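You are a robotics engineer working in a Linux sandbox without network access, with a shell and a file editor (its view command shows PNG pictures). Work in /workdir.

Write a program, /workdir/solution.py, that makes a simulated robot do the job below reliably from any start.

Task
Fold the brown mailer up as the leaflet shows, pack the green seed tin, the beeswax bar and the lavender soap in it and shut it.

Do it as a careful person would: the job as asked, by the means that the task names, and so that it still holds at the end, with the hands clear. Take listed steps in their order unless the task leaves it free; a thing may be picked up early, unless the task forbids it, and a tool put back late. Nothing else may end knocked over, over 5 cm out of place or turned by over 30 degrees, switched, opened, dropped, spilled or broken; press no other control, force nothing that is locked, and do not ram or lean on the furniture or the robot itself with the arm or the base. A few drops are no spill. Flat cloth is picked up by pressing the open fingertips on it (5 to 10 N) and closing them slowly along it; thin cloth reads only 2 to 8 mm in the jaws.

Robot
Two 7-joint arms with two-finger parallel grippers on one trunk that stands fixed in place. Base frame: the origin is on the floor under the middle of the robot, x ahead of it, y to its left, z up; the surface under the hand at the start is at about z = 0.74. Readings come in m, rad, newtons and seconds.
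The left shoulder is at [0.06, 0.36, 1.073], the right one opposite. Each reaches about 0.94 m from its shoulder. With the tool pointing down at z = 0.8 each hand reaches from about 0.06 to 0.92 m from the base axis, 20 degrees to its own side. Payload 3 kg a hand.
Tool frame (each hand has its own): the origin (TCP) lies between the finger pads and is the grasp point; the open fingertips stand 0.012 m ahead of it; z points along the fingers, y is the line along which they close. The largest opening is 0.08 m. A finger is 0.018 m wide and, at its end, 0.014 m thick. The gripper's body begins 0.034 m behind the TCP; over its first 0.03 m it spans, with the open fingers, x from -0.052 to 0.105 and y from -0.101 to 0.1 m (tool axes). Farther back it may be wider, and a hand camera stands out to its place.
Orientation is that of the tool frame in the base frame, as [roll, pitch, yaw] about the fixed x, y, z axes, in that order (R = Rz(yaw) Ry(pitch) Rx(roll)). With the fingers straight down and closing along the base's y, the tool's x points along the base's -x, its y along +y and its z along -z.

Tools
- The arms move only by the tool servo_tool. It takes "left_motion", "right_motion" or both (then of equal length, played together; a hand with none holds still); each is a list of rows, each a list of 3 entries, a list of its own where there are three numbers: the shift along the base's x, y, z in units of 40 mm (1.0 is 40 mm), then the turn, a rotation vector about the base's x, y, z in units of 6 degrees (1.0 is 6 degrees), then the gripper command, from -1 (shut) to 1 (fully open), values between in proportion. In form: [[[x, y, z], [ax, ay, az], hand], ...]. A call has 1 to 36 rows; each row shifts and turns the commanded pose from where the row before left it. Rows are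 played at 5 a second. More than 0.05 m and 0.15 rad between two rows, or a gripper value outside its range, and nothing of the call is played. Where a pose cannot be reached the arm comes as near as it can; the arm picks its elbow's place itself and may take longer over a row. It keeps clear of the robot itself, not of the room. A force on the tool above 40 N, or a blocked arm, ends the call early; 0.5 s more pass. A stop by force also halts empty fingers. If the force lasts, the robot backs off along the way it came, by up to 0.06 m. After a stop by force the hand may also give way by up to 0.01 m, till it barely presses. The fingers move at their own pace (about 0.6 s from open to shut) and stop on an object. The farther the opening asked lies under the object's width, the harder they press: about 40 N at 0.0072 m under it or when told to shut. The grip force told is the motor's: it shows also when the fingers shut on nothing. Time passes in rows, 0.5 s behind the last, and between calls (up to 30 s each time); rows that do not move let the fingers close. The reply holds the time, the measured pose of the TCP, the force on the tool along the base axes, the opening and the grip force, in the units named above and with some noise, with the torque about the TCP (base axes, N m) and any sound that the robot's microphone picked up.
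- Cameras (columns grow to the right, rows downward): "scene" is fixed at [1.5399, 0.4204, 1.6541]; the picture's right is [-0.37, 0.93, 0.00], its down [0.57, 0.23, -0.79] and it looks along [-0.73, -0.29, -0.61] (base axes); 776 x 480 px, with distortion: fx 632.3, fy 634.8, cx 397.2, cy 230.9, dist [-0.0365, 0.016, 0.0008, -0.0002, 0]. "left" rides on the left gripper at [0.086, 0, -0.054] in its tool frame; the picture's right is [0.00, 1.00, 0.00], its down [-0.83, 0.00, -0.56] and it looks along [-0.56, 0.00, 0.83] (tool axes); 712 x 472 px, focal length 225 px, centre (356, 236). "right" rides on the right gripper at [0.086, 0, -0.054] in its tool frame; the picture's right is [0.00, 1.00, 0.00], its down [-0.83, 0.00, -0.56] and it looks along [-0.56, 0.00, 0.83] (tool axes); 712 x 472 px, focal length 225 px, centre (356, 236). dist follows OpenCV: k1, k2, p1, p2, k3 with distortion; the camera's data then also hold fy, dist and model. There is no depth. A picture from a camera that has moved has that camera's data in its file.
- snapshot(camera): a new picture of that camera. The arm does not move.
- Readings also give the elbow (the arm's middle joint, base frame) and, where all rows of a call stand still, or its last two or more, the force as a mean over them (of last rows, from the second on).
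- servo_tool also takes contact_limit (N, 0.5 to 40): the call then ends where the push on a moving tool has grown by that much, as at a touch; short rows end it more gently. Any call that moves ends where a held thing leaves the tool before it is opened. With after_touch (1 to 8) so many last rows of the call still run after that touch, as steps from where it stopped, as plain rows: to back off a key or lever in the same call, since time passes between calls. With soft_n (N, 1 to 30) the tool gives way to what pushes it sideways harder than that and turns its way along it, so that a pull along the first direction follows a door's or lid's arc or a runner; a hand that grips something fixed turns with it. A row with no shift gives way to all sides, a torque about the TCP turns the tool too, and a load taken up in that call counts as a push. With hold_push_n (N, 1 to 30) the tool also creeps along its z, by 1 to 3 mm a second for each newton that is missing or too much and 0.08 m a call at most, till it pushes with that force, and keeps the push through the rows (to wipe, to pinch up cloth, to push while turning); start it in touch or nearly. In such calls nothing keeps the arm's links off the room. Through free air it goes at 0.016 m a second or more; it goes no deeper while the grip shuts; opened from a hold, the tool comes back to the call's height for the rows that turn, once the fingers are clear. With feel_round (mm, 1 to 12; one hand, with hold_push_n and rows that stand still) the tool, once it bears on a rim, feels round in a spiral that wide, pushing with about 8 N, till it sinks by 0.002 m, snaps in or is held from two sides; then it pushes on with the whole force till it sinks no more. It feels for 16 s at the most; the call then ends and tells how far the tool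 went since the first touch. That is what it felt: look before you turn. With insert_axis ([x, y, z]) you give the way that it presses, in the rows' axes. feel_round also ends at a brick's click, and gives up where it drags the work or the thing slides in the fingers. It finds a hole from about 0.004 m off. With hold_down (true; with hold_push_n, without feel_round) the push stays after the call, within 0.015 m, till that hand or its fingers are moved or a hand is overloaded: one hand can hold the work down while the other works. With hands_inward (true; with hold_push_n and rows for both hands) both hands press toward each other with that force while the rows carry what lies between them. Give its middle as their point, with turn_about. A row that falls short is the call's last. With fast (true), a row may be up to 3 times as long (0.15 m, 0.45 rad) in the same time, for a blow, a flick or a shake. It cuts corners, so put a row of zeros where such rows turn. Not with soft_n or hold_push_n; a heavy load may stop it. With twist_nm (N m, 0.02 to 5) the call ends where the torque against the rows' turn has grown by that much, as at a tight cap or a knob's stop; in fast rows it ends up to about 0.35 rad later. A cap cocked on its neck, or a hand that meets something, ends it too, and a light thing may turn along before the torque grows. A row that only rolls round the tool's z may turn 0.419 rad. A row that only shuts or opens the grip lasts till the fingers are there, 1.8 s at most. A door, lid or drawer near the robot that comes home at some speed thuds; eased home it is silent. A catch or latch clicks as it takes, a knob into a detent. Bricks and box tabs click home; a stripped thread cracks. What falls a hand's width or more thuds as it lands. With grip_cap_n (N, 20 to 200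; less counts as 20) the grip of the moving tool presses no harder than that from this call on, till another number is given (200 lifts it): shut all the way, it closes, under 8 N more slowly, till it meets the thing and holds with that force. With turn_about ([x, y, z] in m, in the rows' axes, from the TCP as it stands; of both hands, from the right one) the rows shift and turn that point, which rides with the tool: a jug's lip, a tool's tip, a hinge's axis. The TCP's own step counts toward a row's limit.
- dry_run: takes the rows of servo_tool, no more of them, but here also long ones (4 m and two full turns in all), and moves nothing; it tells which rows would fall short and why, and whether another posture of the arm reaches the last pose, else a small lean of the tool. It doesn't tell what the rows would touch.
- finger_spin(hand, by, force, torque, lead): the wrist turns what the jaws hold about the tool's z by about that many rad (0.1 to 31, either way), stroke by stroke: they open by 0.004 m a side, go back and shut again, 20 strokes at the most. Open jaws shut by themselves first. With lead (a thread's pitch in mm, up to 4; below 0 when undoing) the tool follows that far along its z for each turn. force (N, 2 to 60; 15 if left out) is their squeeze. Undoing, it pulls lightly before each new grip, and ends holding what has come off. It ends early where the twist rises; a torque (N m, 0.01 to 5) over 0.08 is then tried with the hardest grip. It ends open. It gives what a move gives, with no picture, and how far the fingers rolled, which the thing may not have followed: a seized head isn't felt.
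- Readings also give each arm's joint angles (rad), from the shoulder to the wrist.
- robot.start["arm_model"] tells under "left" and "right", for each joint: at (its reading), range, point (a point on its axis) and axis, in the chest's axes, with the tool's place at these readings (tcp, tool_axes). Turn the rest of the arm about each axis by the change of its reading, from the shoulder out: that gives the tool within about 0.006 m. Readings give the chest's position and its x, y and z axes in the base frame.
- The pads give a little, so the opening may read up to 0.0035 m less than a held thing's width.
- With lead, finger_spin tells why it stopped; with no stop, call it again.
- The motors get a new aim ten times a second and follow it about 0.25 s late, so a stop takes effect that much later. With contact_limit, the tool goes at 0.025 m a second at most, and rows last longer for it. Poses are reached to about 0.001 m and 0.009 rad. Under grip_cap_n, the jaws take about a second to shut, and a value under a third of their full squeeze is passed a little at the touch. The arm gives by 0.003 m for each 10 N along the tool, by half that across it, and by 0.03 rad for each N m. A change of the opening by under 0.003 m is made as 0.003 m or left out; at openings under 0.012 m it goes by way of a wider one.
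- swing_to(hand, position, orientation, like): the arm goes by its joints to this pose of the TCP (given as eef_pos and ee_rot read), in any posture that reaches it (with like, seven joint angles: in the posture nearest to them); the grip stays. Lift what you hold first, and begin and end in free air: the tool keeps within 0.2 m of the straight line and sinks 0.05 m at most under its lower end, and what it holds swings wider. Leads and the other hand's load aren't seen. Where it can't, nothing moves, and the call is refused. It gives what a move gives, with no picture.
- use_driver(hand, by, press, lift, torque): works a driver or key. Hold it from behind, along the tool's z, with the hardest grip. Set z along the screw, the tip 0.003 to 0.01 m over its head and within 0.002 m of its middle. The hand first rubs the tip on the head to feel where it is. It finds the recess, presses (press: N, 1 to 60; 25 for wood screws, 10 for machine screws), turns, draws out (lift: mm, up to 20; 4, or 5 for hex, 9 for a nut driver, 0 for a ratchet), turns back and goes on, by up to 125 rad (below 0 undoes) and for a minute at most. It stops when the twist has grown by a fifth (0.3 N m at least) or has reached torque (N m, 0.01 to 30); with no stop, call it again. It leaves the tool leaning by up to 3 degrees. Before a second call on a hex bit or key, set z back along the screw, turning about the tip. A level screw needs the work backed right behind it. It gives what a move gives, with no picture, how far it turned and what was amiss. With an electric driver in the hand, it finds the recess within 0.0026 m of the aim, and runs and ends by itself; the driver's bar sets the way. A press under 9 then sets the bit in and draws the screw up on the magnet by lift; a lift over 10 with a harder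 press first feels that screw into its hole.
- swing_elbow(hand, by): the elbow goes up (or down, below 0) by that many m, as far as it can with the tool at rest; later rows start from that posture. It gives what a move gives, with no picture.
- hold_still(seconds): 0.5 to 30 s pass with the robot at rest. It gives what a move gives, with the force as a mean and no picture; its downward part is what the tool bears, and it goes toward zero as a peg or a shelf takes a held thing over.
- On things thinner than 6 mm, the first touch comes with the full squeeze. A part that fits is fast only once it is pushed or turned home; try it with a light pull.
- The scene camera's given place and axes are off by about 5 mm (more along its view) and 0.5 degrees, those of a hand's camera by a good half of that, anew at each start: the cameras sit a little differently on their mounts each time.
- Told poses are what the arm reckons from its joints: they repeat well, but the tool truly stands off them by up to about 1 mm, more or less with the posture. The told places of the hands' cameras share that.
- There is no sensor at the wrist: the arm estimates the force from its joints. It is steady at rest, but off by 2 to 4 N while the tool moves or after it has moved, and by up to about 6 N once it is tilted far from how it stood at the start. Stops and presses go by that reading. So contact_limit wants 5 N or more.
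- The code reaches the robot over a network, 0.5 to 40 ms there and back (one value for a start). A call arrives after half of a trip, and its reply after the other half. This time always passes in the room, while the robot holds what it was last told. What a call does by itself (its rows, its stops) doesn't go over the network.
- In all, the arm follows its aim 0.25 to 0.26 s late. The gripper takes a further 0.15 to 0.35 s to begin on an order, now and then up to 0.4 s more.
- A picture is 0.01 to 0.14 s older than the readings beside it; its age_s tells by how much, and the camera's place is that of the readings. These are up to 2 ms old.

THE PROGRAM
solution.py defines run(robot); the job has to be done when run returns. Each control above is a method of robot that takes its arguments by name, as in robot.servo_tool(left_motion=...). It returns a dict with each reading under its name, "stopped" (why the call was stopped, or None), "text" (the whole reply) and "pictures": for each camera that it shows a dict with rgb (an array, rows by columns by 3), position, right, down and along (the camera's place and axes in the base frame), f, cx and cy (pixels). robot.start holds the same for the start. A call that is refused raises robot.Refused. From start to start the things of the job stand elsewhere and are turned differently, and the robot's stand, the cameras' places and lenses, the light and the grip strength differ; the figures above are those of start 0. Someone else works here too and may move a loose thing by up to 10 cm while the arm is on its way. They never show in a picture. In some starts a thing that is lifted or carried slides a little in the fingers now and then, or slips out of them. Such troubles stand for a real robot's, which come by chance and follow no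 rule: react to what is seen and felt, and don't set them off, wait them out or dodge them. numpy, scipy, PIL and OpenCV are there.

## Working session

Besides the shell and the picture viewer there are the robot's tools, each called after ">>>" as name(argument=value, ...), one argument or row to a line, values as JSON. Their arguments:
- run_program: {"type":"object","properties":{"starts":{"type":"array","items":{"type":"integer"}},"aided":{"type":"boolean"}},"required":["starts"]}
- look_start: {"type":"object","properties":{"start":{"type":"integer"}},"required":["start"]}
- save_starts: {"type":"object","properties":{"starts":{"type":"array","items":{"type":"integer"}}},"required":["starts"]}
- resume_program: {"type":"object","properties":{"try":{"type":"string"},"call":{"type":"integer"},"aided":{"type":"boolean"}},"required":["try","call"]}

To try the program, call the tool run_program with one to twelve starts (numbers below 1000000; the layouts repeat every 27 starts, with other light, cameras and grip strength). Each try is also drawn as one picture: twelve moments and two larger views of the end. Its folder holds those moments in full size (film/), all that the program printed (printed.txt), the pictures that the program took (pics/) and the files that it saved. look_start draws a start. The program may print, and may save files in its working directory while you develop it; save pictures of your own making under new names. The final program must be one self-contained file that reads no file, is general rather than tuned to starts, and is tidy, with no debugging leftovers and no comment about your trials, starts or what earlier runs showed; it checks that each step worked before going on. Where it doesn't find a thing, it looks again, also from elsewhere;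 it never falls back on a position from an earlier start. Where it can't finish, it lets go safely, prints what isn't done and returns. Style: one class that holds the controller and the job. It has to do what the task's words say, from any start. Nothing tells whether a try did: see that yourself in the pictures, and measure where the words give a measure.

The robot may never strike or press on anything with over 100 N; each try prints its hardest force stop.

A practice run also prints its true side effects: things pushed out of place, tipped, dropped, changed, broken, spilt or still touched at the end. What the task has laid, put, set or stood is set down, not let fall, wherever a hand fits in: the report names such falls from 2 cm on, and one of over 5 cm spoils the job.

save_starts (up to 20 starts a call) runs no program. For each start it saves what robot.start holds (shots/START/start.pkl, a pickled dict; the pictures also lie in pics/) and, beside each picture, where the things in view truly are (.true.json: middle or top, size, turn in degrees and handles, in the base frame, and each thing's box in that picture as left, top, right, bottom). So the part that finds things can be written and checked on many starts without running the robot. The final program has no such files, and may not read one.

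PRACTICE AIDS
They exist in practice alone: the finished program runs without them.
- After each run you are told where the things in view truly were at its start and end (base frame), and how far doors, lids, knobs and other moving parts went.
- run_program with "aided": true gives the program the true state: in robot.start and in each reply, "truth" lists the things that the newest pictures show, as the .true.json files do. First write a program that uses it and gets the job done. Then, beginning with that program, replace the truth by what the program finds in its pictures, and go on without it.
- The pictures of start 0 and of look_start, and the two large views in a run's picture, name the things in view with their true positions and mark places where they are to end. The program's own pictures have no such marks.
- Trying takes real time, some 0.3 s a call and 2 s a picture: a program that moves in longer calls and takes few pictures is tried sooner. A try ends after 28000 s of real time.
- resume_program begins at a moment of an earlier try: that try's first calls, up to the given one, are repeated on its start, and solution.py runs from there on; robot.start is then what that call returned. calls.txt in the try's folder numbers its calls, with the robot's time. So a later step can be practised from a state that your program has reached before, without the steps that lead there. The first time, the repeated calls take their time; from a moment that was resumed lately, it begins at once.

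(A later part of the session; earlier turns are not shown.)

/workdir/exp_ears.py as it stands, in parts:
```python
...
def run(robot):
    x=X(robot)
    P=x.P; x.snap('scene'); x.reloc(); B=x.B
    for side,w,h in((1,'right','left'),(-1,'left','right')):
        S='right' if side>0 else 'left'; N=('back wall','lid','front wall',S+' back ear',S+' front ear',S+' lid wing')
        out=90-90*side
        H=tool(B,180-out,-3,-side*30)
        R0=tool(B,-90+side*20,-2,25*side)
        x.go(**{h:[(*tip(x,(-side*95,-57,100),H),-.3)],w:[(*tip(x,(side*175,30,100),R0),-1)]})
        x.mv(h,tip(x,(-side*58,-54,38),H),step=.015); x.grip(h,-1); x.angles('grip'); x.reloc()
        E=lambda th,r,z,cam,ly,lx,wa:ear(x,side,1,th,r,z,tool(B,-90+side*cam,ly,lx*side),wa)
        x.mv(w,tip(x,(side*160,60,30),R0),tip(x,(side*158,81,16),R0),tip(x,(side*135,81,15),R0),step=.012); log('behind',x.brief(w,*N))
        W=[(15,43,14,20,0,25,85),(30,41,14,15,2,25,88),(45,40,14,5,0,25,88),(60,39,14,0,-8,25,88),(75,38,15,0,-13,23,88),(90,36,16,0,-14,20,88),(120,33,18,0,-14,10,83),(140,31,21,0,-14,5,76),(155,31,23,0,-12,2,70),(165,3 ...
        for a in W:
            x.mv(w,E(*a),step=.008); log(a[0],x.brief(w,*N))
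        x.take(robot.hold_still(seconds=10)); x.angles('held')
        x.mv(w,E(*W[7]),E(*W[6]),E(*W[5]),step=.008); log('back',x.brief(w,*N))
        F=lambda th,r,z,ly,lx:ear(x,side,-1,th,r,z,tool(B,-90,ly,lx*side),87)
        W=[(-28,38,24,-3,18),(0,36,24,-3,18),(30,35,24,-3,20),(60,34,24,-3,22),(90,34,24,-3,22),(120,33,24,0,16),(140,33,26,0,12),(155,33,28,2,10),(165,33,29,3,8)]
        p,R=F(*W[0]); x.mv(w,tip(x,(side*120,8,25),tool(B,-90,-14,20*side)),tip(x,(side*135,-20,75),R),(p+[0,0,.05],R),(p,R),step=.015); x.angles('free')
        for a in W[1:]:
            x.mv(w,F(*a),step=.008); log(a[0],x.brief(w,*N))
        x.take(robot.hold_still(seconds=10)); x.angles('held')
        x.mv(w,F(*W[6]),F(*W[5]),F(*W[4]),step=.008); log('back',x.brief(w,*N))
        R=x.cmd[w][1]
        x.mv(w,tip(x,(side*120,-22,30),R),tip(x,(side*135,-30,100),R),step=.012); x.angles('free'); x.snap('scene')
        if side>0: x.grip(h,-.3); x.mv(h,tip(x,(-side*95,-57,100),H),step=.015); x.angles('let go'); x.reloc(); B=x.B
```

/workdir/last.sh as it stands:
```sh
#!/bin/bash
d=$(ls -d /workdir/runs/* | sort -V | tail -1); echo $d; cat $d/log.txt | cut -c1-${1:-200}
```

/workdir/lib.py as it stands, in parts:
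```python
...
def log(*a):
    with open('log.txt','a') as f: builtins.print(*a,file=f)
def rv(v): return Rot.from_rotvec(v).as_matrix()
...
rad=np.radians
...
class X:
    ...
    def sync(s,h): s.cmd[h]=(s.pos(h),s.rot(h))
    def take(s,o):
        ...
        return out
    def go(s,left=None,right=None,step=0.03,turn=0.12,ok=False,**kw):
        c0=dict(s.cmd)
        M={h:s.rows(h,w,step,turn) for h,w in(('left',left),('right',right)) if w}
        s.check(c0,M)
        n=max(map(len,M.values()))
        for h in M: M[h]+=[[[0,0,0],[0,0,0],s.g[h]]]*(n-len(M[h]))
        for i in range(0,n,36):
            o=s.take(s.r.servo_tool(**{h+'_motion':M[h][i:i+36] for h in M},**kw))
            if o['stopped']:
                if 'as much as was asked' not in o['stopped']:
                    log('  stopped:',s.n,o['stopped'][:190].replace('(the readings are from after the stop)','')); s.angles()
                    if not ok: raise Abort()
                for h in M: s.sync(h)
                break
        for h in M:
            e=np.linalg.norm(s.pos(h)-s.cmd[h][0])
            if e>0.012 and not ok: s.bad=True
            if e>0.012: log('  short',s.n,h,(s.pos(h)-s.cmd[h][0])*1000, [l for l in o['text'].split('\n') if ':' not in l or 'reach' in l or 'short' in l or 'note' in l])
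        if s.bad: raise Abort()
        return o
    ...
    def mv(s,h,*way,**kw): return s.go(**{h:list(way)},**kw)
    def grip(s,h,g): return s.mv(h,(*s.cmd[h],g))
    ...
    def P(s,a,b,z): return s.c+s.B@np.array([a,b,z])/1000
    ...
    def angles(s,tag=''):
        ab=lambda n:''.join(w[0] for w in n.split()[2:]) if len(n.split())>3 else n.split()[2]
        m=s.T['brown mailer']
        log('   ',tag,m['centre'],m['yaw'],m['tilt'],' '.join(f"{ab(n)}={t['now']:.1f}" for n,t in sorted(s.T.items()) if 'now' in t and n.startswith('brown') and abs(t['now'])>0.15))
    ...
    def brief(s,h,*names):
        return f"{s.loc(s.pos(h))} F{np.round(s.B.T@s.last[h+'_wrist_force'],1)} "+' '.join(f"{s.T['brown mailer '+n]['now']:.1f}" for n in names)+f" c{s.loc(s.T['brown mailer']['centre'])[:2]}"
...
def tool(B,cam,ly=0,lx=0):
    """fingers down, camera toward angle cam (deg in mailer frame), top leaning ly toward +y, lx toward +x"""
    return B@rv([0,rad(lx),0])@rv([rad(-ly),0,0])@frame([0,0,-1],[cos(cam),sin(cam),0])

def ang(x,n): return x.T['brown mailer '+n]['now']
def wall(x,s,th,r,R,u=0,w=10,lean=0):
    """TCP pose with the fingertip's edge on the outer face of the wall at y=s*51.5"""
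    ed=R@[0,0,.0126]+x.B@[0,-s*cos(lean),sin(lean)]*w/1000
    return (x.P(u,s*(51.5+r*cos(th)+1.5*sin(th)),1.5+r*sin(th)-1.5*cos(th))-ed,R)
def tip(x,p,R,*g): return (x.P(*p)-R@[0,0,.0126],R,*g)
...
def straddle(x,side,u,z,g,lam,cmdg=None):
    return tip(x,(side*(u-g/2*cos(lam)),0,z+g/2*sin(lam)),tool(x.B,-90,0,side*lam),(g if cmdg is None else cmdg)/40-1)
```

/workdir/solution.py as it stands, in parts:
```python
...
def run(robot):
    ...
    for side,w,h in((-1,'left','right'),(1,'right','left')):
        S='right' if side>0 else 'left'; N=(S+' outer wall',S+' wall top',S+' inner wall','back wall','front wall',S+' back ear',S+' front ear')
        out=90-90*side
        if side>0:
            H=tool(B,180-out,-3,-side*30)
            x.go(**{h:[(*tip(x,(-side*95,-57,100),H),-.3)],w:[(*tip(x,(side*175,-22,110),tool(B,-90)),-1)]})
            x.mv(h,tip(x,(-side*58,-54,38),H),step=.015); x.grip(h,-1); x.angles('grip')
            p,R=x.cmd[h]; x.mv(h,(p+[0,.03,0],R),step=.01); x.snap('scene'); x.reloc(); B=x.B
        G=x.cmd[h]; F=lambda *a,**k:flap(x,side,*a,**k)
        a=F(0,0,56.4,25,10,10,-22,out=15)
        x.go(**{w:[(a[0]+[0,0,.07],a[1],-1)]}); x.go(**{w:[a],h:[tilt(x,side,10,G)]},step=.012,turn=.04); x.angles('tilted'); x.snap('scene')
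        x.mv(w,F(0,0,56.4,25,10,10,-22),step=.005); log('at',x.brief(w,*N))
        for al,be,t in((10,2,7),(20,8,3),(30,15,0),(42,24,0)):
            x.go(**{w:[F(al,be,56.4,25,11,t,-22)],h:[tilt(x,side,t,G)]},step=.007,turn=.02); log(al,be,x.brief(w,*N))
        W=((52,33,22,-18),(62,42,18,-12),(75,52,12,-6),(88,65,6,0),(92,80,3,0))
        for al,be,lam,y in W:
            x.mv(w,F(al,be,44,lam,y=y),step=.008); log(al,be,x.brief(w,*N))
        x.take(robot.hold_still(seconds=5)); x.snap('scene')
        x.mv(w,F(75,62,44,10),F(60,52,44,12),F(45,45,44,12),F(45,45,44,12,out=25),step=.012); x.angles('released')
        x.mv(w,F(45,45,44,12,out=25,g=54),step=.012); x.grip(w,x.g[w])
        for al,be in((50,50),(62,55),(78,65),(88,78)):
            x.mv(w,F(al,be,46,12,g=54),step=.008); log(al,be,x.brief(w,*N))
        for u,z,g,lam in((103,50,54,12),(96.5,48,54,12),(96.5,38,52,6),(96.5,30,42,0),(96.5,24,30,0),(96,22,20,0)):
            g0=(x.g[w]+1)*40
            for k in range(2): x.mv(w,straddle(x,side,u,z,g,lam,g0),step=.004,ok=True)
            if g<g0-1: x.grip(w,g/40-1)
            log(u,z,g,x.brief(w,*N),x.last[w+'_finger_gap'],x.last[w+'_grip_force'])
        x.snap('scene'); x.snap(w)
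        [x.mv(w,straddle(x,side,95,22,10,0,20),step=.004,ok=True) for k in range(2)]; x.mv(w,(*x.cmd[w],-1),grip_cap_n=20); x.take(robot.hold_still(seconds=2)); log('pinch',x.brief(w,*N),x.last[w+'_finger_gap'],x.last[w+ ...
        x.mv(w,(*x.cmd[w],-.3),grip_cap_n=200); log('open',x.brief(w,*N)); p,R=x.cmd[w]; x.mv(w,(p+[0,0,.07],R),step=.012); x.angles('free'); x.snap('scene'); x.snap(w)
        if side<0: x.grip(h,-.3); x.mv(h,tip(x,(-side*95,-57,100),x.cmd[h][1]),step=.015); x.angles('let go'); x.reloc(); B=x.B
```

```bash
cd /workdir && ./last.sh
```

```text
/workdir/runs/042_start14
    tilted [0.599, 0.04, 0.758] -90.0 10 bw=65.6 fw=87.5 lbe=96.5 lfe=97.6 liw=1.2 low=0.4 lwt=1.1 rbe=96.0 rfe=97.2 row=9.7 rwt=0.6
at [-221.9  -22.2   50.2] F[-2.5 -1.9  0.1] 0.4 1.1 1.2 65.6 87.6 96.5 97.6 c[ 2. -0.]
10 2 [-219.   -21.8   55.8] F[-2.5 -0.3 -1. ] 8.0 4.6 4.0 65.6 87.5 96.5 97.6 c[ 1. -0.]
20 8 [-212.9  -22.3   61.1] F[-2.1  1.1  0.8] 16.3 9.0 8.1 65.6 87.6 96.5 97.6 c[0. 0.]
30 15 [-200.9  -22.2   69.9] F[-2.9 -0.7  0.3] 29.6 9.5 8.4 65.6 87.3 96.5 97.6 c[0. 0.]
42 24 [-176.3  -21.9   93.1] F[-2.7  1.  -0.7] 46.5 9.1 8.3 65.7 87.1 96.5 97.6 c[-1.  0.]
52 33 [-152.8  -17.6  104.6] F[-4.  -1.4  1. ] 61.2 7.9 7.0 65.7 86.9 96.5 97.6 c[0. 1.]
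62 42 [-127.6  -11.9  110.8] F[-2.4  0.   0.7] 76.2 6.6 5.8 65.7 86.8 96.5 97.6 c[0. 1.]
75 52 [-96.5  -6.  109.8] F[-4.8 -1.3 -0.7] 90.7 10.5 8.5 65.7 86.6 96.5 97.6 c[1. 2.]
88 65 [-66.8  -0.3  98.7] F[-1.5 -0.9  0.1] 90.9 45.4 11.7 65.7 86.4 96.5 103.1 c[1. 2.]
92 80 [-55.7   0.2  84.4] F[-4.  -0.4  0.8] 90.8 64.9 12.5 65.8 86.7 96.9 102.3 c[0. 1.]
    released [0.599, 0.042, 0.742] -90.0 0 bw=65.8 fw=87.2 lbe=96.5 lfe=97.6 liw=1.5 llw=0.4 low=50.9 lwt=36.9 rbe=96.0 rfe=97.2 riw=0.3 row=0.8 rwt=0.8
50 50 [-166.5   -0.1  102.5] F[-3.8 -0.5  1.5] 56.3 37.9 1.5 66.1 87.2 96.5 97.6 c[0. 0.]
62 55 [-141.8    0.   105.4] F[-3.4 -0.1  0.1] 68.5 41.5 1.8 66.1 87.2 96.5 97.6 c[0. 0.]
78 65 [-107.8    0.    98. ] F[-3.2  1.5  1.1] 84.5 48.7 3.6 66.1 87.1 96.5 97.6 c[0. 0.]
88 78 [-87.1  -0.2  82.3] F[-3.6  0.3  2.2] 90.6 62.7 7.2 66.1 87.2 96.5 97.6 c[0. 0.]
103 50 54 [-79.4   0.1  69.5] F[-3.  -0.1  2.9] 90.7 69.3 19.6 66.2 87.2 98.2 97.6 c[0. 1.] 0.0541
96.5 48 54 [-71.7  -0.3  66.5] F[-4.4 -2.1  3. ] 90.6 72.2 20.1 66.2 87.2 99.8 97.6 c[0. 1.] 0.0541
96.5 38 52 [-71.8  -0.2  54.1] F[-1.9 -1.1  2.7] 90.0 68.6 44.4 66.0 87.2 96.6 97.6 c[0. 1.] 0.0519
96.5 30 42 [-75.4   0.   43.6] F[-1.4  0.5  1.6] 89.7 63.3 71.2 65.7 87.5 93.5 97.6 c[0. 0.] 0.0412
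96.5 24 30 [-81.6   0.2  36.9] F[-0.8  0.9 -0.1] 88.4 59.2 91.5 65.7 87.4 88.9 92.5 c[0. 0.] 0.0308
  stopped: 32 stopped in row 2 (left hand): the held thing left the tool; the commanded pose is now the measured one
     [0.599, 0.044, 0.742] -90.0 0 bw=65.7 fw=87.4 lbe=88.7 lfe=92.2 liw=94.9 llw=0.4 low=88.4 lwt=57.5 rbe=96.0 rfe=97.2 riw=0.3 row=0.8 rwt=0.8
ABORT
```

```bash
cd /workdir
python3 - <<'E'
s=open('solution.py').read()
s=s.replace("x.mv(w,straddle(x,side,u,z,g,lam,g0),step=.004)","for k in range(2): x.mv(w,straddle(x,side,u,z,g,lam,g0),step=.004,ok=True)")
s=s.replace("x.mv(w,straddle(x,side,95,22,10,0,20),step=.004);","[x.mv(w,straddle(x,side,95,22,10,0,20),step=.004,ok=True) for k in range(2)];")
s=s.replace("x.last[w+'_finger_gap'])","x.last[w+'_finger_gap'],x.last[w+'_grip_force'])")
open('solution.py','w').write(s)
E
```

```text
(no output)
```

>>> resume_program(
  try="041_start14",
  call=162,
  aided=true,
)

```text
start 14: the program ran to its end; ended at 370 s after 36 calls; force stops 0; side effects: swap box front is still touched; swap box left inner is still touched; picture: runs/043_start14/film.png
truly, at the start (base frame, m): brown mailer middle [0.621, -0.043, 0.742], turned 172.0 degrees; green seed tin middle [0.871, 0.072, 0.748], turned 52.0 degrees; brown mailer inside top [0.621, -0.047, 0.743], turned 172.0 degrees; beeswax bar middle [0.893, -0.077, 0.748], turned 81.0 degrees; lavender soap middle [0.347, -0.061, 0.749], turned -107.0 degrees; mailer leaflet middle [0.632, -0.403, 0.873], turned 174.0 degrees; brown mailer front wall middle [0.633, 0.037, 0.742], turned to 0.0 degrees (shut 90.0, open 0.0); brown mailer right front ear middle [0.522, 0.052, 0.742], turned to -0.0 degrees (shut 90.0, open 0.0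); brown mailer tuck flap middle [0.587, -0.275, 0.742], turned to -0.0 degrees (shut 90.0, open 0.0); brown mailer right lid wing middle [0.496, -0.186, 0.742], turned to 0.0 degrees (shut 90.0, open 0.0); brown mailer left front ear middle [0.744, 0.019, 0.742], turned to -0.0 degrees (shut 90.0, open 0.0); brown mailer lid middle [0.598, -0.201, 0.742], turned to 0.0 degrees (shut 90.0, open 0.0); brown mailer right back ear middle [0.499, -0.105, 0.741], turned to 0.0 degrees (shut 90.0, open 0.0); brown mailer back wall middle [0.61, -0.123, 0.741], turned to 0.0 degrees (shut 90.0, open 0.0); brown mailer left lid wing middle [0.7, -0.216, 0.742], turned to 0.0 degrees (shut 90.0, open 0.0); brown mailer right outer wall middle [0.5, -0.025, 0.742], turned to -0.0 degrees (shut 90.0, open 0.0)
truly, at the end (base frame, m): brown mailer middle [0.599, 0.041, 0.742], turned -90.0 degrees; green seed tin middle [0.879, 0.083, 0.748], turned 35.0 degrees; brown mailer inside top [0.603, 0.041, 0.743], turned -90.0 degrees; beeswax bar middle [0.893, -0.077, 0.748], turned 81.0 degrees; lavender soap middle [0.346, -0.061, 0.749], turned -107.0 degrees; brown mailer left inner wall middle [0.599, 0.117, 0.779], turned to 97.7 degrees (shut 90.0, open 0.0); brown mailer left outer wall middle [0.599, 0.135, 0.771], turned to 88.5 degrees (shut 90.0, open 0.0); brown mailer left wall top middle [0.599, 0.133, 0.802], turned to 55.0 degrees (shut 90.0, open 0.0); brown mailer left front ear middle [0.569, 0.13, 0.77], turned to 91.5 degrees (shut 90.0, open 0.0); brown mailer right front ear middle [0.569, -0.046, 0.77], turned to 97.2 degrees (shut 90.0, open 0.0); brown mailer left back ear middle [0.642, 0.131, 0.776], turned to 88.7 degrees (shut 90.0, open 0.0);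 brown mailer front wall middle [0.546, 0.041, 0.77], turned to 87.3 degrees (shut 90.0, open 0.0); brown mailer right outer wall middle [0.599, -0.082, 0.742], turned to 0.8 degrees (shut 90.0, open 0.0); brown mailer right back ear middle [0.641, -0.047, 0.776], turned to 96.0 degrees (shut 90.0, open 0.0); brown mailer back wall middle [0.663, 0.041, 0.768], turned to 65.7 degrees (shut 90.0, open 0.0); brown mailer right wall top middle [0.599, -0.114, 0.743], turned to 0.9 degrees (shut 90.0, open 0.0)
truly, parts that move: brown mailer front wall turns from 90 (shut) to 0 (open) degrees: 0 at the start, 0 to 87.4 on the way, 87.3 at the end; brown mailer right front ear turns from 90 (shut) to 0 (open) degrees: -0 at the start, -0 to 97.3 on the way, 97.2 at the end; brown mailer tuck flap turns from 90 (shut) to 0 (open) degrees: -0 at the start, -0 to -0 on the way, -0 at the end; brown mailer right lid wing turns from 90 (shut) to 0 (open) degrees: 0 at the start, 0 to 0 on the way, 0 at the end; brown mailer left front ear turns from 90 (shut) to 0 (open) degrees: -0 at the start, -0 to 103.8 on the way, 91.5 at the end; brown mailer lid turns from 90 (shut) to 0 (open) degrees: 0 at the start, 0 to 0 on the way, 0 at the end; brown mailer right back ear turns from 90 (shut) to 0 (open) degrees: 0 at the start, 0 to 96 on the way, 96 at the end; brown mailer back wall turns from 90 (shut) to 0 (open) degrees: 0 at the start, 0 to 66.2 on the way, 65.7 at the end
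```

```bash
cd /workdir && ./last.sh | tail -n +16; tail -3 runs/043*/calls.txt; ls runs/043*/pics
```

```text
78 65 [-107.7    0.1   98.4] F[-2.1  1.7  0. ] 84.0 49.1 3.7 66.0 87.0 96.5 97.6 c[0. 0.]
88 78 [-87.4  -0.5  82.6] F[-3.7  0.9  1.6] 90.6 62.3 7.0 66.0 87.0 96.5 97.6 c[0. 0.]
103 50 54 [-78.8   0.3  68.6] F[-3.6 -1.   2.5] 90.7 70.1 19.8 66.1 87.1 98.7 97.6 c[0. 0.] 0.0541 0.1
96.5 48 54 [-72.5   0.4  66.9] F[-3.7 -1.5  2.3] 90.6 72.8 19.3 66.2 87.0 100.5 97.6 c[0. 0.] 0.0543 0.1
96.5 38 52 [-71.3   0.1  53.9] F[-1.1 -0.2  2.8] 89.9 67.4 46.0 65.9 87.0 97.1 97.6 c[0. 0.] 0.0519 2.0
96.5 30 42 [-75.2   0.3  43.7] F[-0.6 -1.8 -0.5] 89.6 63.6 71.1 65.7 87.3 93.3 97.6 c[0. 0.] 0.0412 2.2
  stopped: 36 stopped in row 1 (left hand): the held thing left the tool; the commanded pose is now the measured one
     [0.599, 0.041, 0.742] -90.0 0 bw=65.7 fw=87.3 lbe=88.7 lfe=91.5 liw=97.7 llw=0.4 low=88.5 lwt=55.0 rbe=96.0 rfe=97.2 riw=0.2 row=0.8 rwt=0.9
ABORT
196 367.2 s servo_tool
197 367.9 s servo_tool
198 369.8 s servo_tool
205_scene.json
205_scene.png
208_scene.json
208_scene.png
221_scene.json
221_scene.png
```

```bash
cd /workdir && python3 - <<'E'
s=open('lib.py').read()
s=s.replace("""            if o['stopped']:
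                if 'as much""","""            if o['stopped'] and 'left the tool' in o['stopped'] and again<4:
                log('  (left the tool)',s.n)
                goal={h:[(*s.cmd[h],s.g[h])] for h in M}
                for h in M: s.sync(h)
                return s.go(**goal,step=step,turn=turn,ok=ok,again=again+1,**kw)
            if o['stopped']:
                if 'as much""").replace("ok=False,**kw):","ok=False,again=0,**kw):")
open('lib.py','w').write(s)
s=open('solution.py').read()
s=s.replace("for k in range(2): x.mv(w,straddle(x,side,u,z,g,lam,g0),step=.004,ok=True)","x.mv(w,straddle(x,side,u,z,g,lam,g0),step=.004)")
s=s.replace("[x.mv(w,straddle(x,side,95,22,10,0,20),step=.004,ok=True) for k in range(2)];","x.mv(w,straddle(x,side,95,22,10,0,20),step=.004);")
open('solution.py','w').write(s)
E
```

```text
(no output)
```

>>> resume_program(
  try="041_start14",
  call=162,
  aided=true,
)

```text
start 14: the program ran to its end; ended at 384 s after 47 calls; force stops 1, the hardest at 50 N; side effects: none; picture: runs/044_start14/film.png
truly, at the start (base frame, m): brown mailer middle [0.621, -0.043, 0.742], turned 172.0 degrees; green seed tin middle [0.871, 0.072, 0.748], turned 52.0 degrees; brown mailer inside top [0.621, -0.047, 0.743], turned 172.0 degrees; beeswax bar middle [0.893, -0.077, 0.748], turned 81.0 degrees; lavender soap middle [0.347, -0.061, 0.749], turned -107.0 degrees; mailer leaflet middle [0.632, -0.403, 0.873], turned 174.0 degrees; brown mailer front wall middle [0.633, 0.037, 0.742], turned to 0.0 degrees (shut 90.0, open 0.0); brown mailer right front ear middle [0.522, 0.052, 0.742], turned to -0.0 degrees (shut 90.0, open 0.0); brown mailer tuck flap middle [0.587, -0.275, 0.742], turned to -0.0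 degrees (shut 90.0, open 0.0); brown mailer right lid wing middle [0.496, -0.186, 0.742], turned to 0.0 degrees (shut 90.0, open 0.0); brown mailer left front ear middle [0.744, 0.019, 0.742], turned to -0.0 degrees (shut 90.0, open 0.0); brown mailer lid middle [0.598, -0.201, 0.742], turned to 0.0 degrees (shut 90.0, open 0.0); brown mailer right back ear middle [0.499, -0.105, 0.741], turned to 0.0 degrees (shut 90.0, open 0.0); brown mailer back wall middle [0.61, -0.123, 0.741], turned to 0.0 degrees (shut 90.0, open 0.0); brown mailer left lid wing middle [0.7, -0.216, 0.742], turned to 0.0 degrees (shut 90.0, open 0.0); brown mailer right outer wall middle [0.5, -0.025, 0.742], turned to -0.0 degrees (shut 90.0, open 0.0)
truly, at the end (base frame, m): brown mailer middle [0.589, 0.076, 0.741], turned -96.0 degrees; green seed tin middle [0.879, 0.083, 0.748], turned 35.0 degrees; brown mailer inside top [0.593, 0.076, 0.743], turned -96.0 degrees; beeswax bar middle [0.893, -0.077, 0.748], turned 81.0 degrees; lavender soap middle [0.346, -0.061, 0.749], turned -107.0 degrees; brown mailer front wall middle [0.535, 0.082, 0.77], turned to 84.5 degrees (shut 90.0, open 0.0); brown mailer left front ear middle [0.567, 0.169, 0.771], turned to 90.4 degrees (shut 90.0, open 0.0); brown mailer left inner wall middle [0.6, 0.18, 0.807], turned to 65.2 degrees (shut 90.0, open 0.0); brown mailer left outer wall middle [0.601, 0.187, 0.764], turned to 51.9 degrees (shut 90.0, open 0.0); brown mailer left back ear middle [0.632, 0.157, 0.772], turned to 101.1 degrees (shut 90.0, open 0.0); brown mailer back wall middle [0.645, 0.07, 0.77], turned to 80.4 degrees (shut 90.0, open 0.0); brown mailer left wall top middle [0.603, 0.205, 0.791], turned to 34.7 degrees (shut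 90.0, open 0.0); brown mailer right inner wall middle [0.568, -0.109, 0.743], turned to 0.2 degrees (shut 90.0, open 0.0); brown mailer right front ear middle [0.548, -0.007, 0.771], turned to 97.0 degrees (shut 90.0, open 0.0); brown mailer right lid wing middle [0.66, -0.036, 0.844], turned to -0.3 degrees (shut 90.0, open 0.0); brown mailer right wall top middle [0.572, -0.078, 0.742], turned to 0.9 degrees (shut 90.0, open 0.0)
truly, parts that move: brown mailer front wall turns from 90 (shut) to 0 (open) degrees: 0 at the start, 0 to 87.4 on the way, 84.5 at the end; brown mailer right front ear turns from 90 (shut) to 0 (open) degrees: -0 at the start, -0 to 97.3 on the way, 97 at the end; brown mailer tuck flap turns from 90 (shut) to 0 (open) degrees: -0 at the start, -0 to -0 on the way, -0 at the end; brown mailer right lid wing turns from 90 (shut) to 0 (open) degrees: 0 at the start, -0.3 to 0 on the way, -0.3 at the end; brown mailer left front ear turns from 90 (shut) to 0 (open) degrees: -0 at the start, -0 to 103.8 on the way, 90.4 at the end; brown mailer lid turns from 90 (shut) to 0 (open) degrees: 0 at the start, 0 to 0 on the way, 0 at the end; brown mailer right back ear turns from 90 (shut) to 0 (open) degrees: 0 at the start, 0 to 96 on the way, 96 at the end; brown mailer back wall turns from 90 (shut) to 0 (open) degrees: 0 at the start, 0 to 80.4 on the way, 80.4 at the end
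```

```bash
cd /workdir && ./last.sh | tail -n +21; tail -3 runs/044*/calls.txt; ls runs/044*/pics | grep png
```

```text
96.5 30 42 [-75.7   0.2  43.5] F[-2.1 -1.3  1.5] 89.7 63.3 71.8 65.7 87.1 93.5 97.6 c[0. 0.] 0.0409 2.1
96.5 24 30 [-81.   -0.1  37.3] F[-1.4  0.6  0.7] 88.4 59.7 90.5 65.6 87.3 89.0 92.9 c[0. 0.] 0.0312 2.8
  (left the tool) 32
96 22 20 [-86.2   0.5  34.7] F[-0.7 -1.5  1.4] 89.0 54.5 105.5 65.7 87.3 88.9 91.0 c[-1.  0.] 0.0232 8.6
pinch [-89.7  -0.5  34.8] F[ 3.8 -2.1  0.6] 89.6 50.8 114.7 66.0 87.3 89.2 90.5 c[-3.  0.] 0.0182 16.2
open [-89.3   0.   35.3] F[ 2.6 -0.3  3. ] 89.2 48.4 110.1 66.1 87.3 89.0 90.4 c[-3.  0.]
    free [0.599, 0.044, 0.743] -90.0 1 bw=66.1 fw=87.3 lbe=86.0 lfe=90.4 liw=65.1 llw=0.4 low=51.9 lwt=39.6 rbe=96.0 rfe=97.2 riw=0.2 row=0.8 rwt=0.9
    let go [0.599, 0.044, 0.741] -90.0 0 bw=66.3 fw=84.6 lbe=86.0 lfe=90.4 liw=65.0 llw=0.4 low=51.6 lwt=39.5 rbe=96.0 rfe=97.2 riw=0.2 row=0.8 rwt=0.9
  stopped: 47 stopped in row 5 (left hand): the force on the tool passed its limit at 50 N ; the commanded pose is now the measured one
     [0.589, 0.076, 0.741] -96.0 0 bw=80.4 fw=84.5 lbe=101.9 lfe=90.4 liw=65.3 llw=0.4 low=51.9 lwt=34.7 rbe=96.0 rfe=97.0 riw=0.2 rlw=-0.3 row=0.8 rwt=0.9
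ABORT
207 379.1 s servo_tool
208 382.6 s servo_tool
209 384.3 s servo_tool
205_scene.png
208_scene.png
221_scene.png
241_scene.png
242_left.png
248_scene.png
249_left.png
```

```bash
cd /workdir && python3 -c "
from PIL import Image
a=[Image.open('runs/044_start14/pics/'+n) for n in ('242_left.png','249_left.png')]
o=Image.new('RGB',(1424,472)); o.paste(a[0],(0,0)); o.paste(a[1],(712,0)); o.save('pics/o.png')"
```

```text
(no output)
```

View /workdir/pics/o.png

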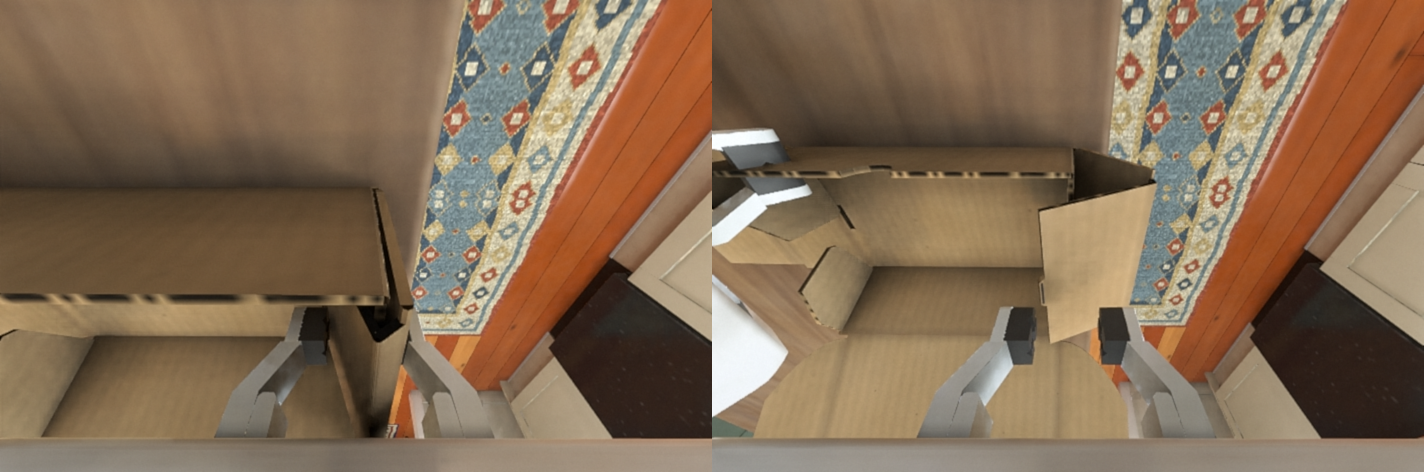

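```bash
cd /workdir
python3 - <<'E'
s=open('solution.py').read()
s=s.replace("        G=x.cmd[h];","""        if side<0:
            R=tool(B,-90,8); a=tip(x,(side*86,42,42),R,-.3)
            x.mv(w,(a[0]+[0,0,.05],R,-.3),step=.015); x.grip(w,-.3); x.mv(w,a,step=.01); x.mv(w,(a[0],R,-1),grip_cap_n=20); log('ear',x.brief(w,*N),x.last[w+'_finger_gap'])
            o=P(0,51.5,1.5)
            for t in(10,20,25,28):
                Q=B@rv([rad(t),0,0])@B.T; x.mv(w,(o+Q@(a[0]-o),Q@R),step=.005); log(t,x.brief(w,*N))
            x.take(robot.hold_still(seconds=8)); x.mv(w,(*x.cmd[w],-.4),grip_cap_n=200); log('open',x.brief(w,*N))
            p,R=x.cmd[w]; x.mv(w,(p-R[:,2]*.04,R),step=.012); x.grip(w,-1); x.angles('righted')
        G=x.cmd[h];""")
s=s.replace("(96.5,24,30,0),(96,22,20,0))","(96.5,24,32,0),(96.5,18,32,0),(96.5,15,32,0),(96.5,12,32,0),(96.5,10,26,0),(96.5,10,20,0),(96.5,10,15,0))")
s=s.replace("straddle(x,side,95,22,10,0,20)","straddle(x,side,95.5,10,10,0,15)")
s=s.replace("        if side<0: x.grip(h,-.3)","        if ang(x,S+' outer wall')<80: return\n        if side<0: x.grip(h,-.3)")
open('solution.py','w').write(s)
E
```

```text
(no output)
```

>>> resume_program(
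  try="041_start14",
  call=162,
  aided=true,
)

```text
start 14: the program ran to its end; ended at 405 s after 62 calls; force stops 0; side effects: swap box front is still touched; picture: runs/045_start14/film.png
truly, at the start (base frame, m): brown mailer middle [0.621, -0.043, 0.742], turned 172.0 degrees; green seed tin middle [0.871, 0.072, 0.748], turned 52.0 degrees; brown mailer inside top [0.621, -0.047, 0.743], turned 172.0 degrees; beeswax bar middle [0.893, -0.077, 0.748], turned 81.0 degrees; lavender soap middle [0.347, -0.061, 0.749], turned -107.0 degrees; mailer leaflet middle [0.632, -0.403, 0.873], turned 174.0 degrees; brown mailer front wall middle [0.633, 0.037, 0.742], turned to 0.0 degrees (shut 90.0, open 0.0); brown mailer right front ear middle [0.522, 0.052, 0.742], turned to -0.0 degrees (shut 90.0, open 0.0); brown mailer tuck flap middle [0.587, -0.275, 0.742], turned to -0.0 degrees (shut 90.0, open 0.0); brown mailer right lid wing middle [0.496, -0.186, 0.742], turned to 0.0 degrees (shut 90.0, open 0.0); brown mailer left front ear middle [0.744, 0.019, 0.742], turned to -0.0 degrees (shut 90.0, open 0.0); brown mailer lid middle [0.598, -0.201, 0.742], turned to 0.0 degrees (shut 90.0, open 0.0); brown mailer right back ear middle [0.499, -0.105, 0.741], turned to 0.0 degrees (shut 90.0, open 0.0); brown mailer back wall middle [0.61, -0.123, 0.741], turned to 0.0 degrees (shut 90.0, open 0.0); brown mailer left lid wing middle [0.7, -0.216, 0.742], turned to 0.0 degrees (shut 90.0, open 0.0); brown mailer right outer wall middle [0.5, -0.025, 0.742], turned to -0.0 degrees (shut 90.0, open 0.0)
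truly, at the end (base frame, m): brown mailer middle [0.599, 0.042, 0.742], turned -90.0 degrees; green seed tin middle [0.879, 0.083, 0.748], turned 35.0 degrees; brown mailer inside top [0.603, 0.042, 0.743], turned -90.0 degrees; beeswax bar middle [0.893, -0.077, 0.748], turned 81.0 degrees; lavender soap middle [0.346, -0.061, 0.749], turned -107.0 degrees; brown mailer left inner wall middle [0.6, 0.144, 0.805], turned to 65.1 degrees (shut 90.0, open 0.0); brown mailer right front ear middle [0.568, -0.045, 0.77], turned to 97.2 degrees (shut 90.0, open 0.0); brown mailer left wall top middle [0.6, 0.17, 0.792], turned to 41.2 degrees (shut 90.0, open 0.0); brown mailer front wall middle [0.546, 0.042, 0.771], turned to 87.4 degrees (shut 90.0, open 0.0); brown mailer left back ear middle [0.634, 0.133, 0.773], turned to 87.1 degrees (shut 90.0, open 0.0); brown mailer left front ear middle [0.569, 0.132, 0.771], turned to 89.6 degrees (shut 90.0, open 0.0); brown mailer left outer wall middle [0.6, 0.153, 0.765], turned to 52.0 degrees (shut 90.0, open 0.0); brown mailer left lid wing middle [0.683, 0.144, 0.844], turned to 0.4 degrees (shut 90.0, open 0.0); brown mailer right back ear middle [0.633, -0.046, 0.773], turned to 95.9 degrees (shut 90.0, open 0.0); brown mailer right outer wall middle [0.599, -0.081, 0.742], turned to 0.8 degrees (shut 90.0, open 0.0); brown mailer right wall top middle [0.599, -0.113, 0.742], turned to 0.7 degrees (shut 90.0, open 0.0)
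truly, parts that move: brown mailer front wall turns from 90 (shut) to 0 (open) degrees: 0 at the start, 0 to 89.2 on the way, 87.4 at the end; brown mailer right front ear turns from 90 (shut) to 0 (open) degrees: -0 at the start, -0 to 97.3 on the way, 97.2 at the end; brown mailer tuck flap turns from 90 (shut) to 0 (open) degrees: -0 at the start, -0 to -0 on the way, -0 at the end; brown mailer right lid wing turns from 90 (shut) to 0 (open) degrees: 0 at the start, -0.3 to 0 on the way, -0.3 at the end; brown mailer left front ear turns from 90 (shut) to 0 (open) degrees: -0 at the start, -0 to 100.2 on the way, 89.6 at the end; brown mailer lid turns from 90 (shut) to 0 (open) degrees: 0 at the start, -16.3 to 0 on the way, -16.2 at the end; brown mailer right back ear turns from 90 (shut) to 0 (open) degrees: 0 at the start, 0 to 96 on the way, 95.9 at the end; brown mailer back wall turns from 90 (shut) to 0 (open) degrees: 0 at the start, 0 to 92.8 on the way, 80 at the end
```

```bash
cd /workdir && ./last.sh 170; tail -3 runs/045*/calls.txt; ls runs/045*/pics | grep png
```

```text
/workdir/runs/045_start14
ear [-87.2  44.5  54.9] F[-3.9 -0.2  0.8] 0.3 1.1 1.2 67.8 87.3 91.6 97.6 c[2. 1.] 0.0029
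10 [-87.4  35.5  52.8] F[-4.9  1.3 -0.3] 0.3 1.1 1.2 77.6 87.5 91.6 97.6 c[2. 1.]
20 [-87.6  27.1  48.5] F[-4.2  0.3 -1.5] 0.3 1.1 1.2 87.4 87.5 91.6 97.6 c[2. 1.]
25 [-87.6  23.1  46.2] F[-4.4  1.  -0.2] 0.3 1.1 1.2 92.5 87.6 91.6 97.6 c[2. 1.]
28 [-86.9  21.8  47.7] F[-4.2  2.   2.4] 0.7 1.1 1.2 92.8 89.2 91.9 97.6 c[2. 1.]
open [-85.7  20.3  44.5] F[-0.3  0.   2.5] 0.6 1.1 1.2 80.6 87.2 91.9 97.6 c[0. 0.]
    righted [0.599, 0.042, 0.742] -90.0 0 bw=79.4 fw=87.3 lbe=91.9 lfe=97.6 liw=1.2 llw=0.4 low=0.6 lwt=1.1 lid=-16.2 rbe=95.9 rfe=97.3 row=0.4
    tilted [0.599, 0.04, 0.757] -90.0 10 bw=78.5 fw=87.3 lbe=91.9 lfe=97.6 liw=1.2 llw=0.4 low=0.6 lwt=1.1 lid=-16.2 rbe=95.9 rfe=97.2 rlw=-0.3 row=9.3 rwt=0.6
at [-222.5  -21.1   50.3] F[-3.3 -1.9  1.2] 0.5 1.1 1.2 78.4 87.3 91.9 97.6 c[ 2. -0.]
10 2 [-219.4  -21.5   56.6] F[-2.8  0.2  0.3] 7.6 4.4 3.8 78.4 87.4 91.9 97.6 c[ 2. -0.]
20 8 [-213.1  -21.3   61.1] F[-3.   0.5 -0.4] 15.5 9.8 8.8 78.4 87.3 91.9 97.6 c[ 1. -0.]
30 15 [-201.9  -22.    70. ] F[-2.1  0.6 -0.5] 28.4 10.2 9.4 78.4 87.2 91.9 97.6 c[0. 0.]
42 24 [-176.9  -21.4   92.7] F[-1.9  1.2 -0.8] 45.5 9.7 8.8 78.4 87.0 91.9 97.6 c[0. 0.]
52 33 [-153.5  -17.4  104.4] F[-3.9 -1.5 -1.5] 61.1 7.4 6.6 78.3 86.7 91.9 97.6 c[0. 1.]
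62 42 [-128.   -11.1  110.9] F[-3.   0.2 -0.2] 76.0 6.3 5.6 78.2 87.0 91.9 97.6 c[1. 1.]
75 52 [-96.9  -5.5 110.4] F[-4.5  0.8 -2. ] 90.7 10.0 8.3 78.2 86.7 91.9 97.6 c[1. 1.]
88 65 [-67.3   0.   97.9] F[-5.1 -1.7 -0.2] 90.8 45.6 11.8 78.1 86.6 92.3 100.2 c[1. 1.]
92 80 [-56.5   0.5  84.7] F[-3.3 -0.6  0.4] 90.8 63.6 13.7 78.2 86.7 94.7 100.2 c[0. 1.]
    released [0.599, 0.042, 0.742] -90.0 0 bw=77.7 fw=87.2 lbe=95.8 lfe=97.6 liw=2.1 llw=0.4 low=50.9 lwt=36.5 lid=-16.2 rbe=95.9 rfe=97.2 riw=0.2 rlw=-0.3 row=0.8 rwt=0.
50 50 [-166.8    0.2  103. ] F[-0.9  0.1  0.5] 56.1 36.9 2.1 77.3 87.2 95.8 97.6 c[0. 0.]
62 55 [-142.1    0.1  105.6] F[-2.5  0.6  0. ] 67.9 41.3 2.5 77.3 87.2 95.8 97.6 c[0. 0.]
78 65 [-108.1    0.4   98.7] F[-3.4  1.1 -1.4] 83.5 48.8 4.4 77.2 87.2 95.8 97.6 c[0. 0.]
88 78 [-88.3   0.2  82.7] F[-3.9  1.2  1. ] 90.7 61.6 7.6 77.2 87.3 95.8 97.6 c[0. 0.]
103 50 54 [-79.9   0.4  69.3] F[-2.8  0.4  3. ] 90.7 70.4 18.2 77.4 87.3 97.4 97.6 c[0. 0.] 0.0541 0.1
96.5 48 54 [-72.    0.5  66.5] F[-2.2 -0.3  1.3] 90.6 73.1 19.1 77.7 87.3 98.6 97.6 c[0. 0.] 0.0543 0.1
96.5 38 52 [-72.    0.4  54. ] F[-0.6  0.6  1.6] 90.1 73.5 39.4 77.9 87.2 97.3 97.6 c[0. 0.] 0.0517 0.7
96.5 30 42 [-75.5   0.3  43.2] F[-0.5 -0.7  1.9] 89.0 70.5 63.5 77.9 87.3 92.3 97.6 c[0. 0.] 0.0422 1.4
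96.5 24 32 [-80.1   0.4  37.3] F[-3.   0.9  0.7] 89.1 68.7 79.4 78.0 87.4 91.2 93.2 c[0. 0.] 0.0325 1.6
96.5 18 32 [-79.8   0.6  31.6] F[-3.7 -1.4  2.3] 89.4 67.8 84.1 78.1 87.5 91.6 93.2 c[0. 0.] 0.0321 1.4
96.5 15 32 [-80.1   0.6  29. ] F[-2.  -1.4  3.8] 89.4 67.5 85.7 78.2 87.5 91.5 93.2 c[0. 0.] 0.0321 1.1
96.5 12 32 [-79.9   0.9  28.7] F[-2.4 -4.  11. ] 89.6 66.9 86.2 78.2 87.5 92.0 93.2 c[0. 0.] 0.0323 0.9
96.5 10 26 [-82.5   1.3  28.8] F[-0.1 -2.8 14.3] 88.6 68.3 89.6 78.5 87.4 89.1 91.4 c[0. 0.] 0.0283 7.4
  (left the tool) 50
96.5 10 20 [-86.2   1.9  28.9] F[-0.1 -3.  14.2] 89.1 65.7 101.3 79.1 87.2 89.2 89.4 c[0. 1.] 0.0198 0.8
96.5 10 15 [-87.5   2.   28.8] F[ 1.2 -1.9 12.8] 89.2 67.6 102.6 79.4 87.2 89.2 89.4 c[0. 1.] 0.0175 6.3
pinch [-90.6   2.3  28.6] F[-2.1 -5.7 14.7] 90.1 66.8 113.1 80.4 87.2 89.8 89.6 c[0. 1.] 0.0091 16.8
open [-90.3   2.   29.3] F[ 0.9 -0.1  2.4] 89.2 63.0 104.1 80.7 87.3 89.3 89.6 c[1. 1.]
    free [0.599, 0.042, 0.742] -90.0 0 bw=80.0 fw=87.4 lbe=87.1 lfe=89.6 liw=65.1 llw=0.4 low=52.0 lwt=41.2 lid=-16.2 rbe=95.9 rfe=97.2 riw=0.2 rlw=-0.3 row=0.8 rwt=0.7
222 404.8 s servo_tool
223 404.8 s snapshot
224 404.8 s snapshot
205_scene.png
221_scene.png
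234_scene.png
261_scene.png
262_left.png
268_scene.png
269_left.png
```

```bash
cd /workdir
cp solution.py exp_sides.py; cp runs/038_start14/solution.py exp_walls.py; head -3 runs/038_start14/calls.txt; grep -n -i "resum\|from" runs/038_start14/calls.txt | head; sed -n 78,92p runs/038_start14/calls.txt; tail -8 runs/036_start14/calls.txt; cat runs/036_start14/solution.py; tail -12 runs/036_start14/log.txt
```

```text
1 1.8 s servo_tool
2 5.9 s servo_tool
3 7.3 s servo_tool
78 153.0 s servo_tool
79 154.2 s servo_tool
80 155.1 s servo_tool
81 156.1 s servo_tool
82 156.8 s servo_tool
83 157.5 s servo_tool
84 157.6 s snapshot
85 158.3 s servo_tool
86 161.8 s servo_tool
87 163.6 s servo_tool
88 164.7 s servo_tool
89 165.9 s servo_tool
90 167.0 s servo_tool
91 167.9 s servo_tool
92 168.7 s servo_tool
80 155.1 s servo_tool
81 156.1 s servo_tool
82 156.8 s servo_tool
83 157.5 s servo_tool
84 170.1 s hold_still
85 170.1 s snapshot
86 176.7 s servo_tool
87 176.7 s snapshot
import sys,os
sys.path.insert(0,'/workdir')
from lib import *
@guarded
def run(robot):
    x=X(robot); P=x.P; x.c=np.array([.5825,-.0105,.74]); B=x.B=np.eye(3)
    x.g['left']=x.g['right']=-1
    L=tool(B,90,22)
    def base(ph,lean):
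        return tip(x,(60,51.5-103*cos(ph)+32.5*sin(lean),1.5+103*sin(ph)+32.5*cos(lean)),tool(B,0,lean))
    p,R=base(0,-4)
    x.off('left',(0,.012,.03))
    x.go(left=[tip(x,(-65,130,70),L),tip(x,(-65,300,90),L)])
    x.go(right=[base(ph,l) for ph,l in((35,8),(20,4),(0,-4))],step=.008); x.angles('down')
    x.grip('right',-.3); x.go(right=[(p+[0,0,.07],R)]); x.snap('scene'); x.angles('free'); x.reloc(); B=x.B
    V=tool(B,-90)
    x.go(right=[(*tip(x,(-10,-15,100),V),-1),tip(x,(-10,-15,11),V)])
    hold(x,'right',(-10,-22),V,up=0,n=8)
    x.take(robot.servo_tool(right_motion=[[[0,0,0],(B@[22/6/8,0,0]).tolist(),-1]]*8+[[[0,0,0],[0,0,0],-1]]*3,hold_push_n=19,hold_down=True,turn_about=(B@[0,-.004,-.009]).tolist())); x.sync('right')
    x.st('right'); x.reloc(); B=x.B; x.angles('held')
    N=('back wall','lid','tuck flap','front wall')
    W=tool(B,90,42)
    v=lambda th,r,W=W:wall(x,1,th,r,W,0,8,42)
    x.go(left=[v(6,280),v(10,150),v(15,110)])
    for th,r in((25,75),(40,55),(55,47),(70,47),(80,47),(90,47),(105,47),(120,47),(130,47),(138,47),(144,47),(150,47)):
        x.go(left=[v(th,r)],step=.006); log(th,r,x.brief('left',*N),x.T['brown mailer']['tilt'])
    x.take(robot.hold_still(seconds=12)); x.snap('scene'); x.angles('held')
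    x.go(left=[v(t,47) for t in(130,110,90,70)]+[v(40,60),v(20,120),v(12,220)],step=.01); x.angles('released')
    x.snap('scene')
55 47 [-0.2 94.5 44. ] F[1.5 2.7 1.5] 72.8 1.7 0.3 61.8 c[0. 0.] 0
70 47 [ 0.4 83.4 50.2] F[-0.5  2.9  0.7] 78.5 2.5 0.3 61.8 c[0. 0.] 0
80 47 [-0.1 76.1 52.1] F[1.2 3.1 1.3] 81.8 2.9 0.3 61.8 c[0. 0.] 0
90 47 [ 0.4 68.8 54. ] F[ 0.3  4.6 -0.6] 89.3 1.2 0.3 61.8 c[0. 0.] 0
105 47 [ 0.2 56.5 52. ] F[0.6 6.6 2.1] 103.8 1.2 0.3 61.8 c[0. 0.] 0
120 47 [ 0.7 44.9 48.9] F[0.3 6.6 3.1] 117.6 0.6 0.3 61.8 c[0. 0.] 0
130 47 [ 0.7 40.1 46.2] F[ 0.9 10.5  9.7] 123.9 -10.5 0.3 61.8 c[0. 0.] 0
138 47 [ 1.1 36.4 44. ] F[-3.7 12.  14.9] 127.7 -19.2 0.3 61.8 c[ 0. -1.] 0
144 47 [ 1.  32.9 41.3] F[-4.4 11.4 16. ] 132.5 -31.3 0.3 61.8 c[ 0. -1.] 0
150 47 [ 1.  30.1 38.6] F[-4.9 11.9 18.8] 137.1 -41.7 0.3 61.8 c[ 0. -1.] 0
    held [0.585, -0.008, 0.741] 0.0 0 bw=137.8 fw=61.8 lbe=-6.2 lfe=-10.9 liw=1.4 llw=0.4 low=4.3 lwt=6.2 lid=-43.3 rbe=-6.2 rfe=-10.6 rlw=0.6 tf=0.3
    released [0.585, -0.008, 0.741] 0.0 0 bw=78.7 fw=61.8 lbe=-1.2 lfe=-10.9 liw=1.4 llw=0.4 low=2.7 lwt=6.6 lid=-20.8 rbe=-1.0 rfe=-10.6 rlw=0.6 tf=0.3
```

```bash
cd /workdir && python3 - <<'E'
w=open('exp_walls.py').read()
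w=w.replace("v=lambda s,th,r:wall(x,s,th,r,tool(B,90*s,42*s),0,8,42)","v=lambda s,th,r,l=42:wall(x,s,th,r,tool(B,90*s,l*s),0,8,l)")
w=w.replace("    for th in(70,90,110,125,135,141,146):\n        x.go(right=[v(-1,th,47)],step=.006)","""    for th,l in((148,34),(152,30),(156,28),(160,26)):
        x.go(left=[v(1,th,47,l)],step=.004,turn=.05); log(th,x.brief('left',*N))
    x.take(robot.hold_still(seconds=12)); x.angles('held')
    x.go(left=[v(1,148,47,34),v(1,134,47)],step=.006); x.angles('eased')
    for th,l in((70,42),(90,42),(110,42),(125,42),(135,42),(143,40),(149,37),(154,35)):
        x.go(right=[v(-1,th,47,l)],step=.006)""")
w=w.replace("@guarded\ndef run(robot):\n    x=X(robot);","def walls(robot,x):\n   ")
e=open('exp_ears.py').read(); e=e[e.index('@guarded'):].replace("@guarded\ndef run(robot):\n    x=X(robot)\n","def ears(robot,x):\n").replace("; log(a[0],x.brief(w,*N))","; a[0]%45 or log(a[0],x.brief(w,*N))")
s=open('exp_sides.py').read(); s=s[s.index('@guarded'):].replace("@guarded\ndef run(robot):\n    x=X(robot)\n","def sides(robot,x):\n").replace("; log(al,be,x.brief(w,*N))","")
open('solution.py','w').write(w+'\n'+e+'\n'+s+"\n@guarded\ndef run(robot):\n    x=X(robot); walls(robot,x); log('EARS',x.n); ears(robot,x); log('SIDES',x.n); sides(robot,x)\n")
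E
python3 -c "import ast;ast.parse(open('solution.py').read())"
```

```text
(no output)
```

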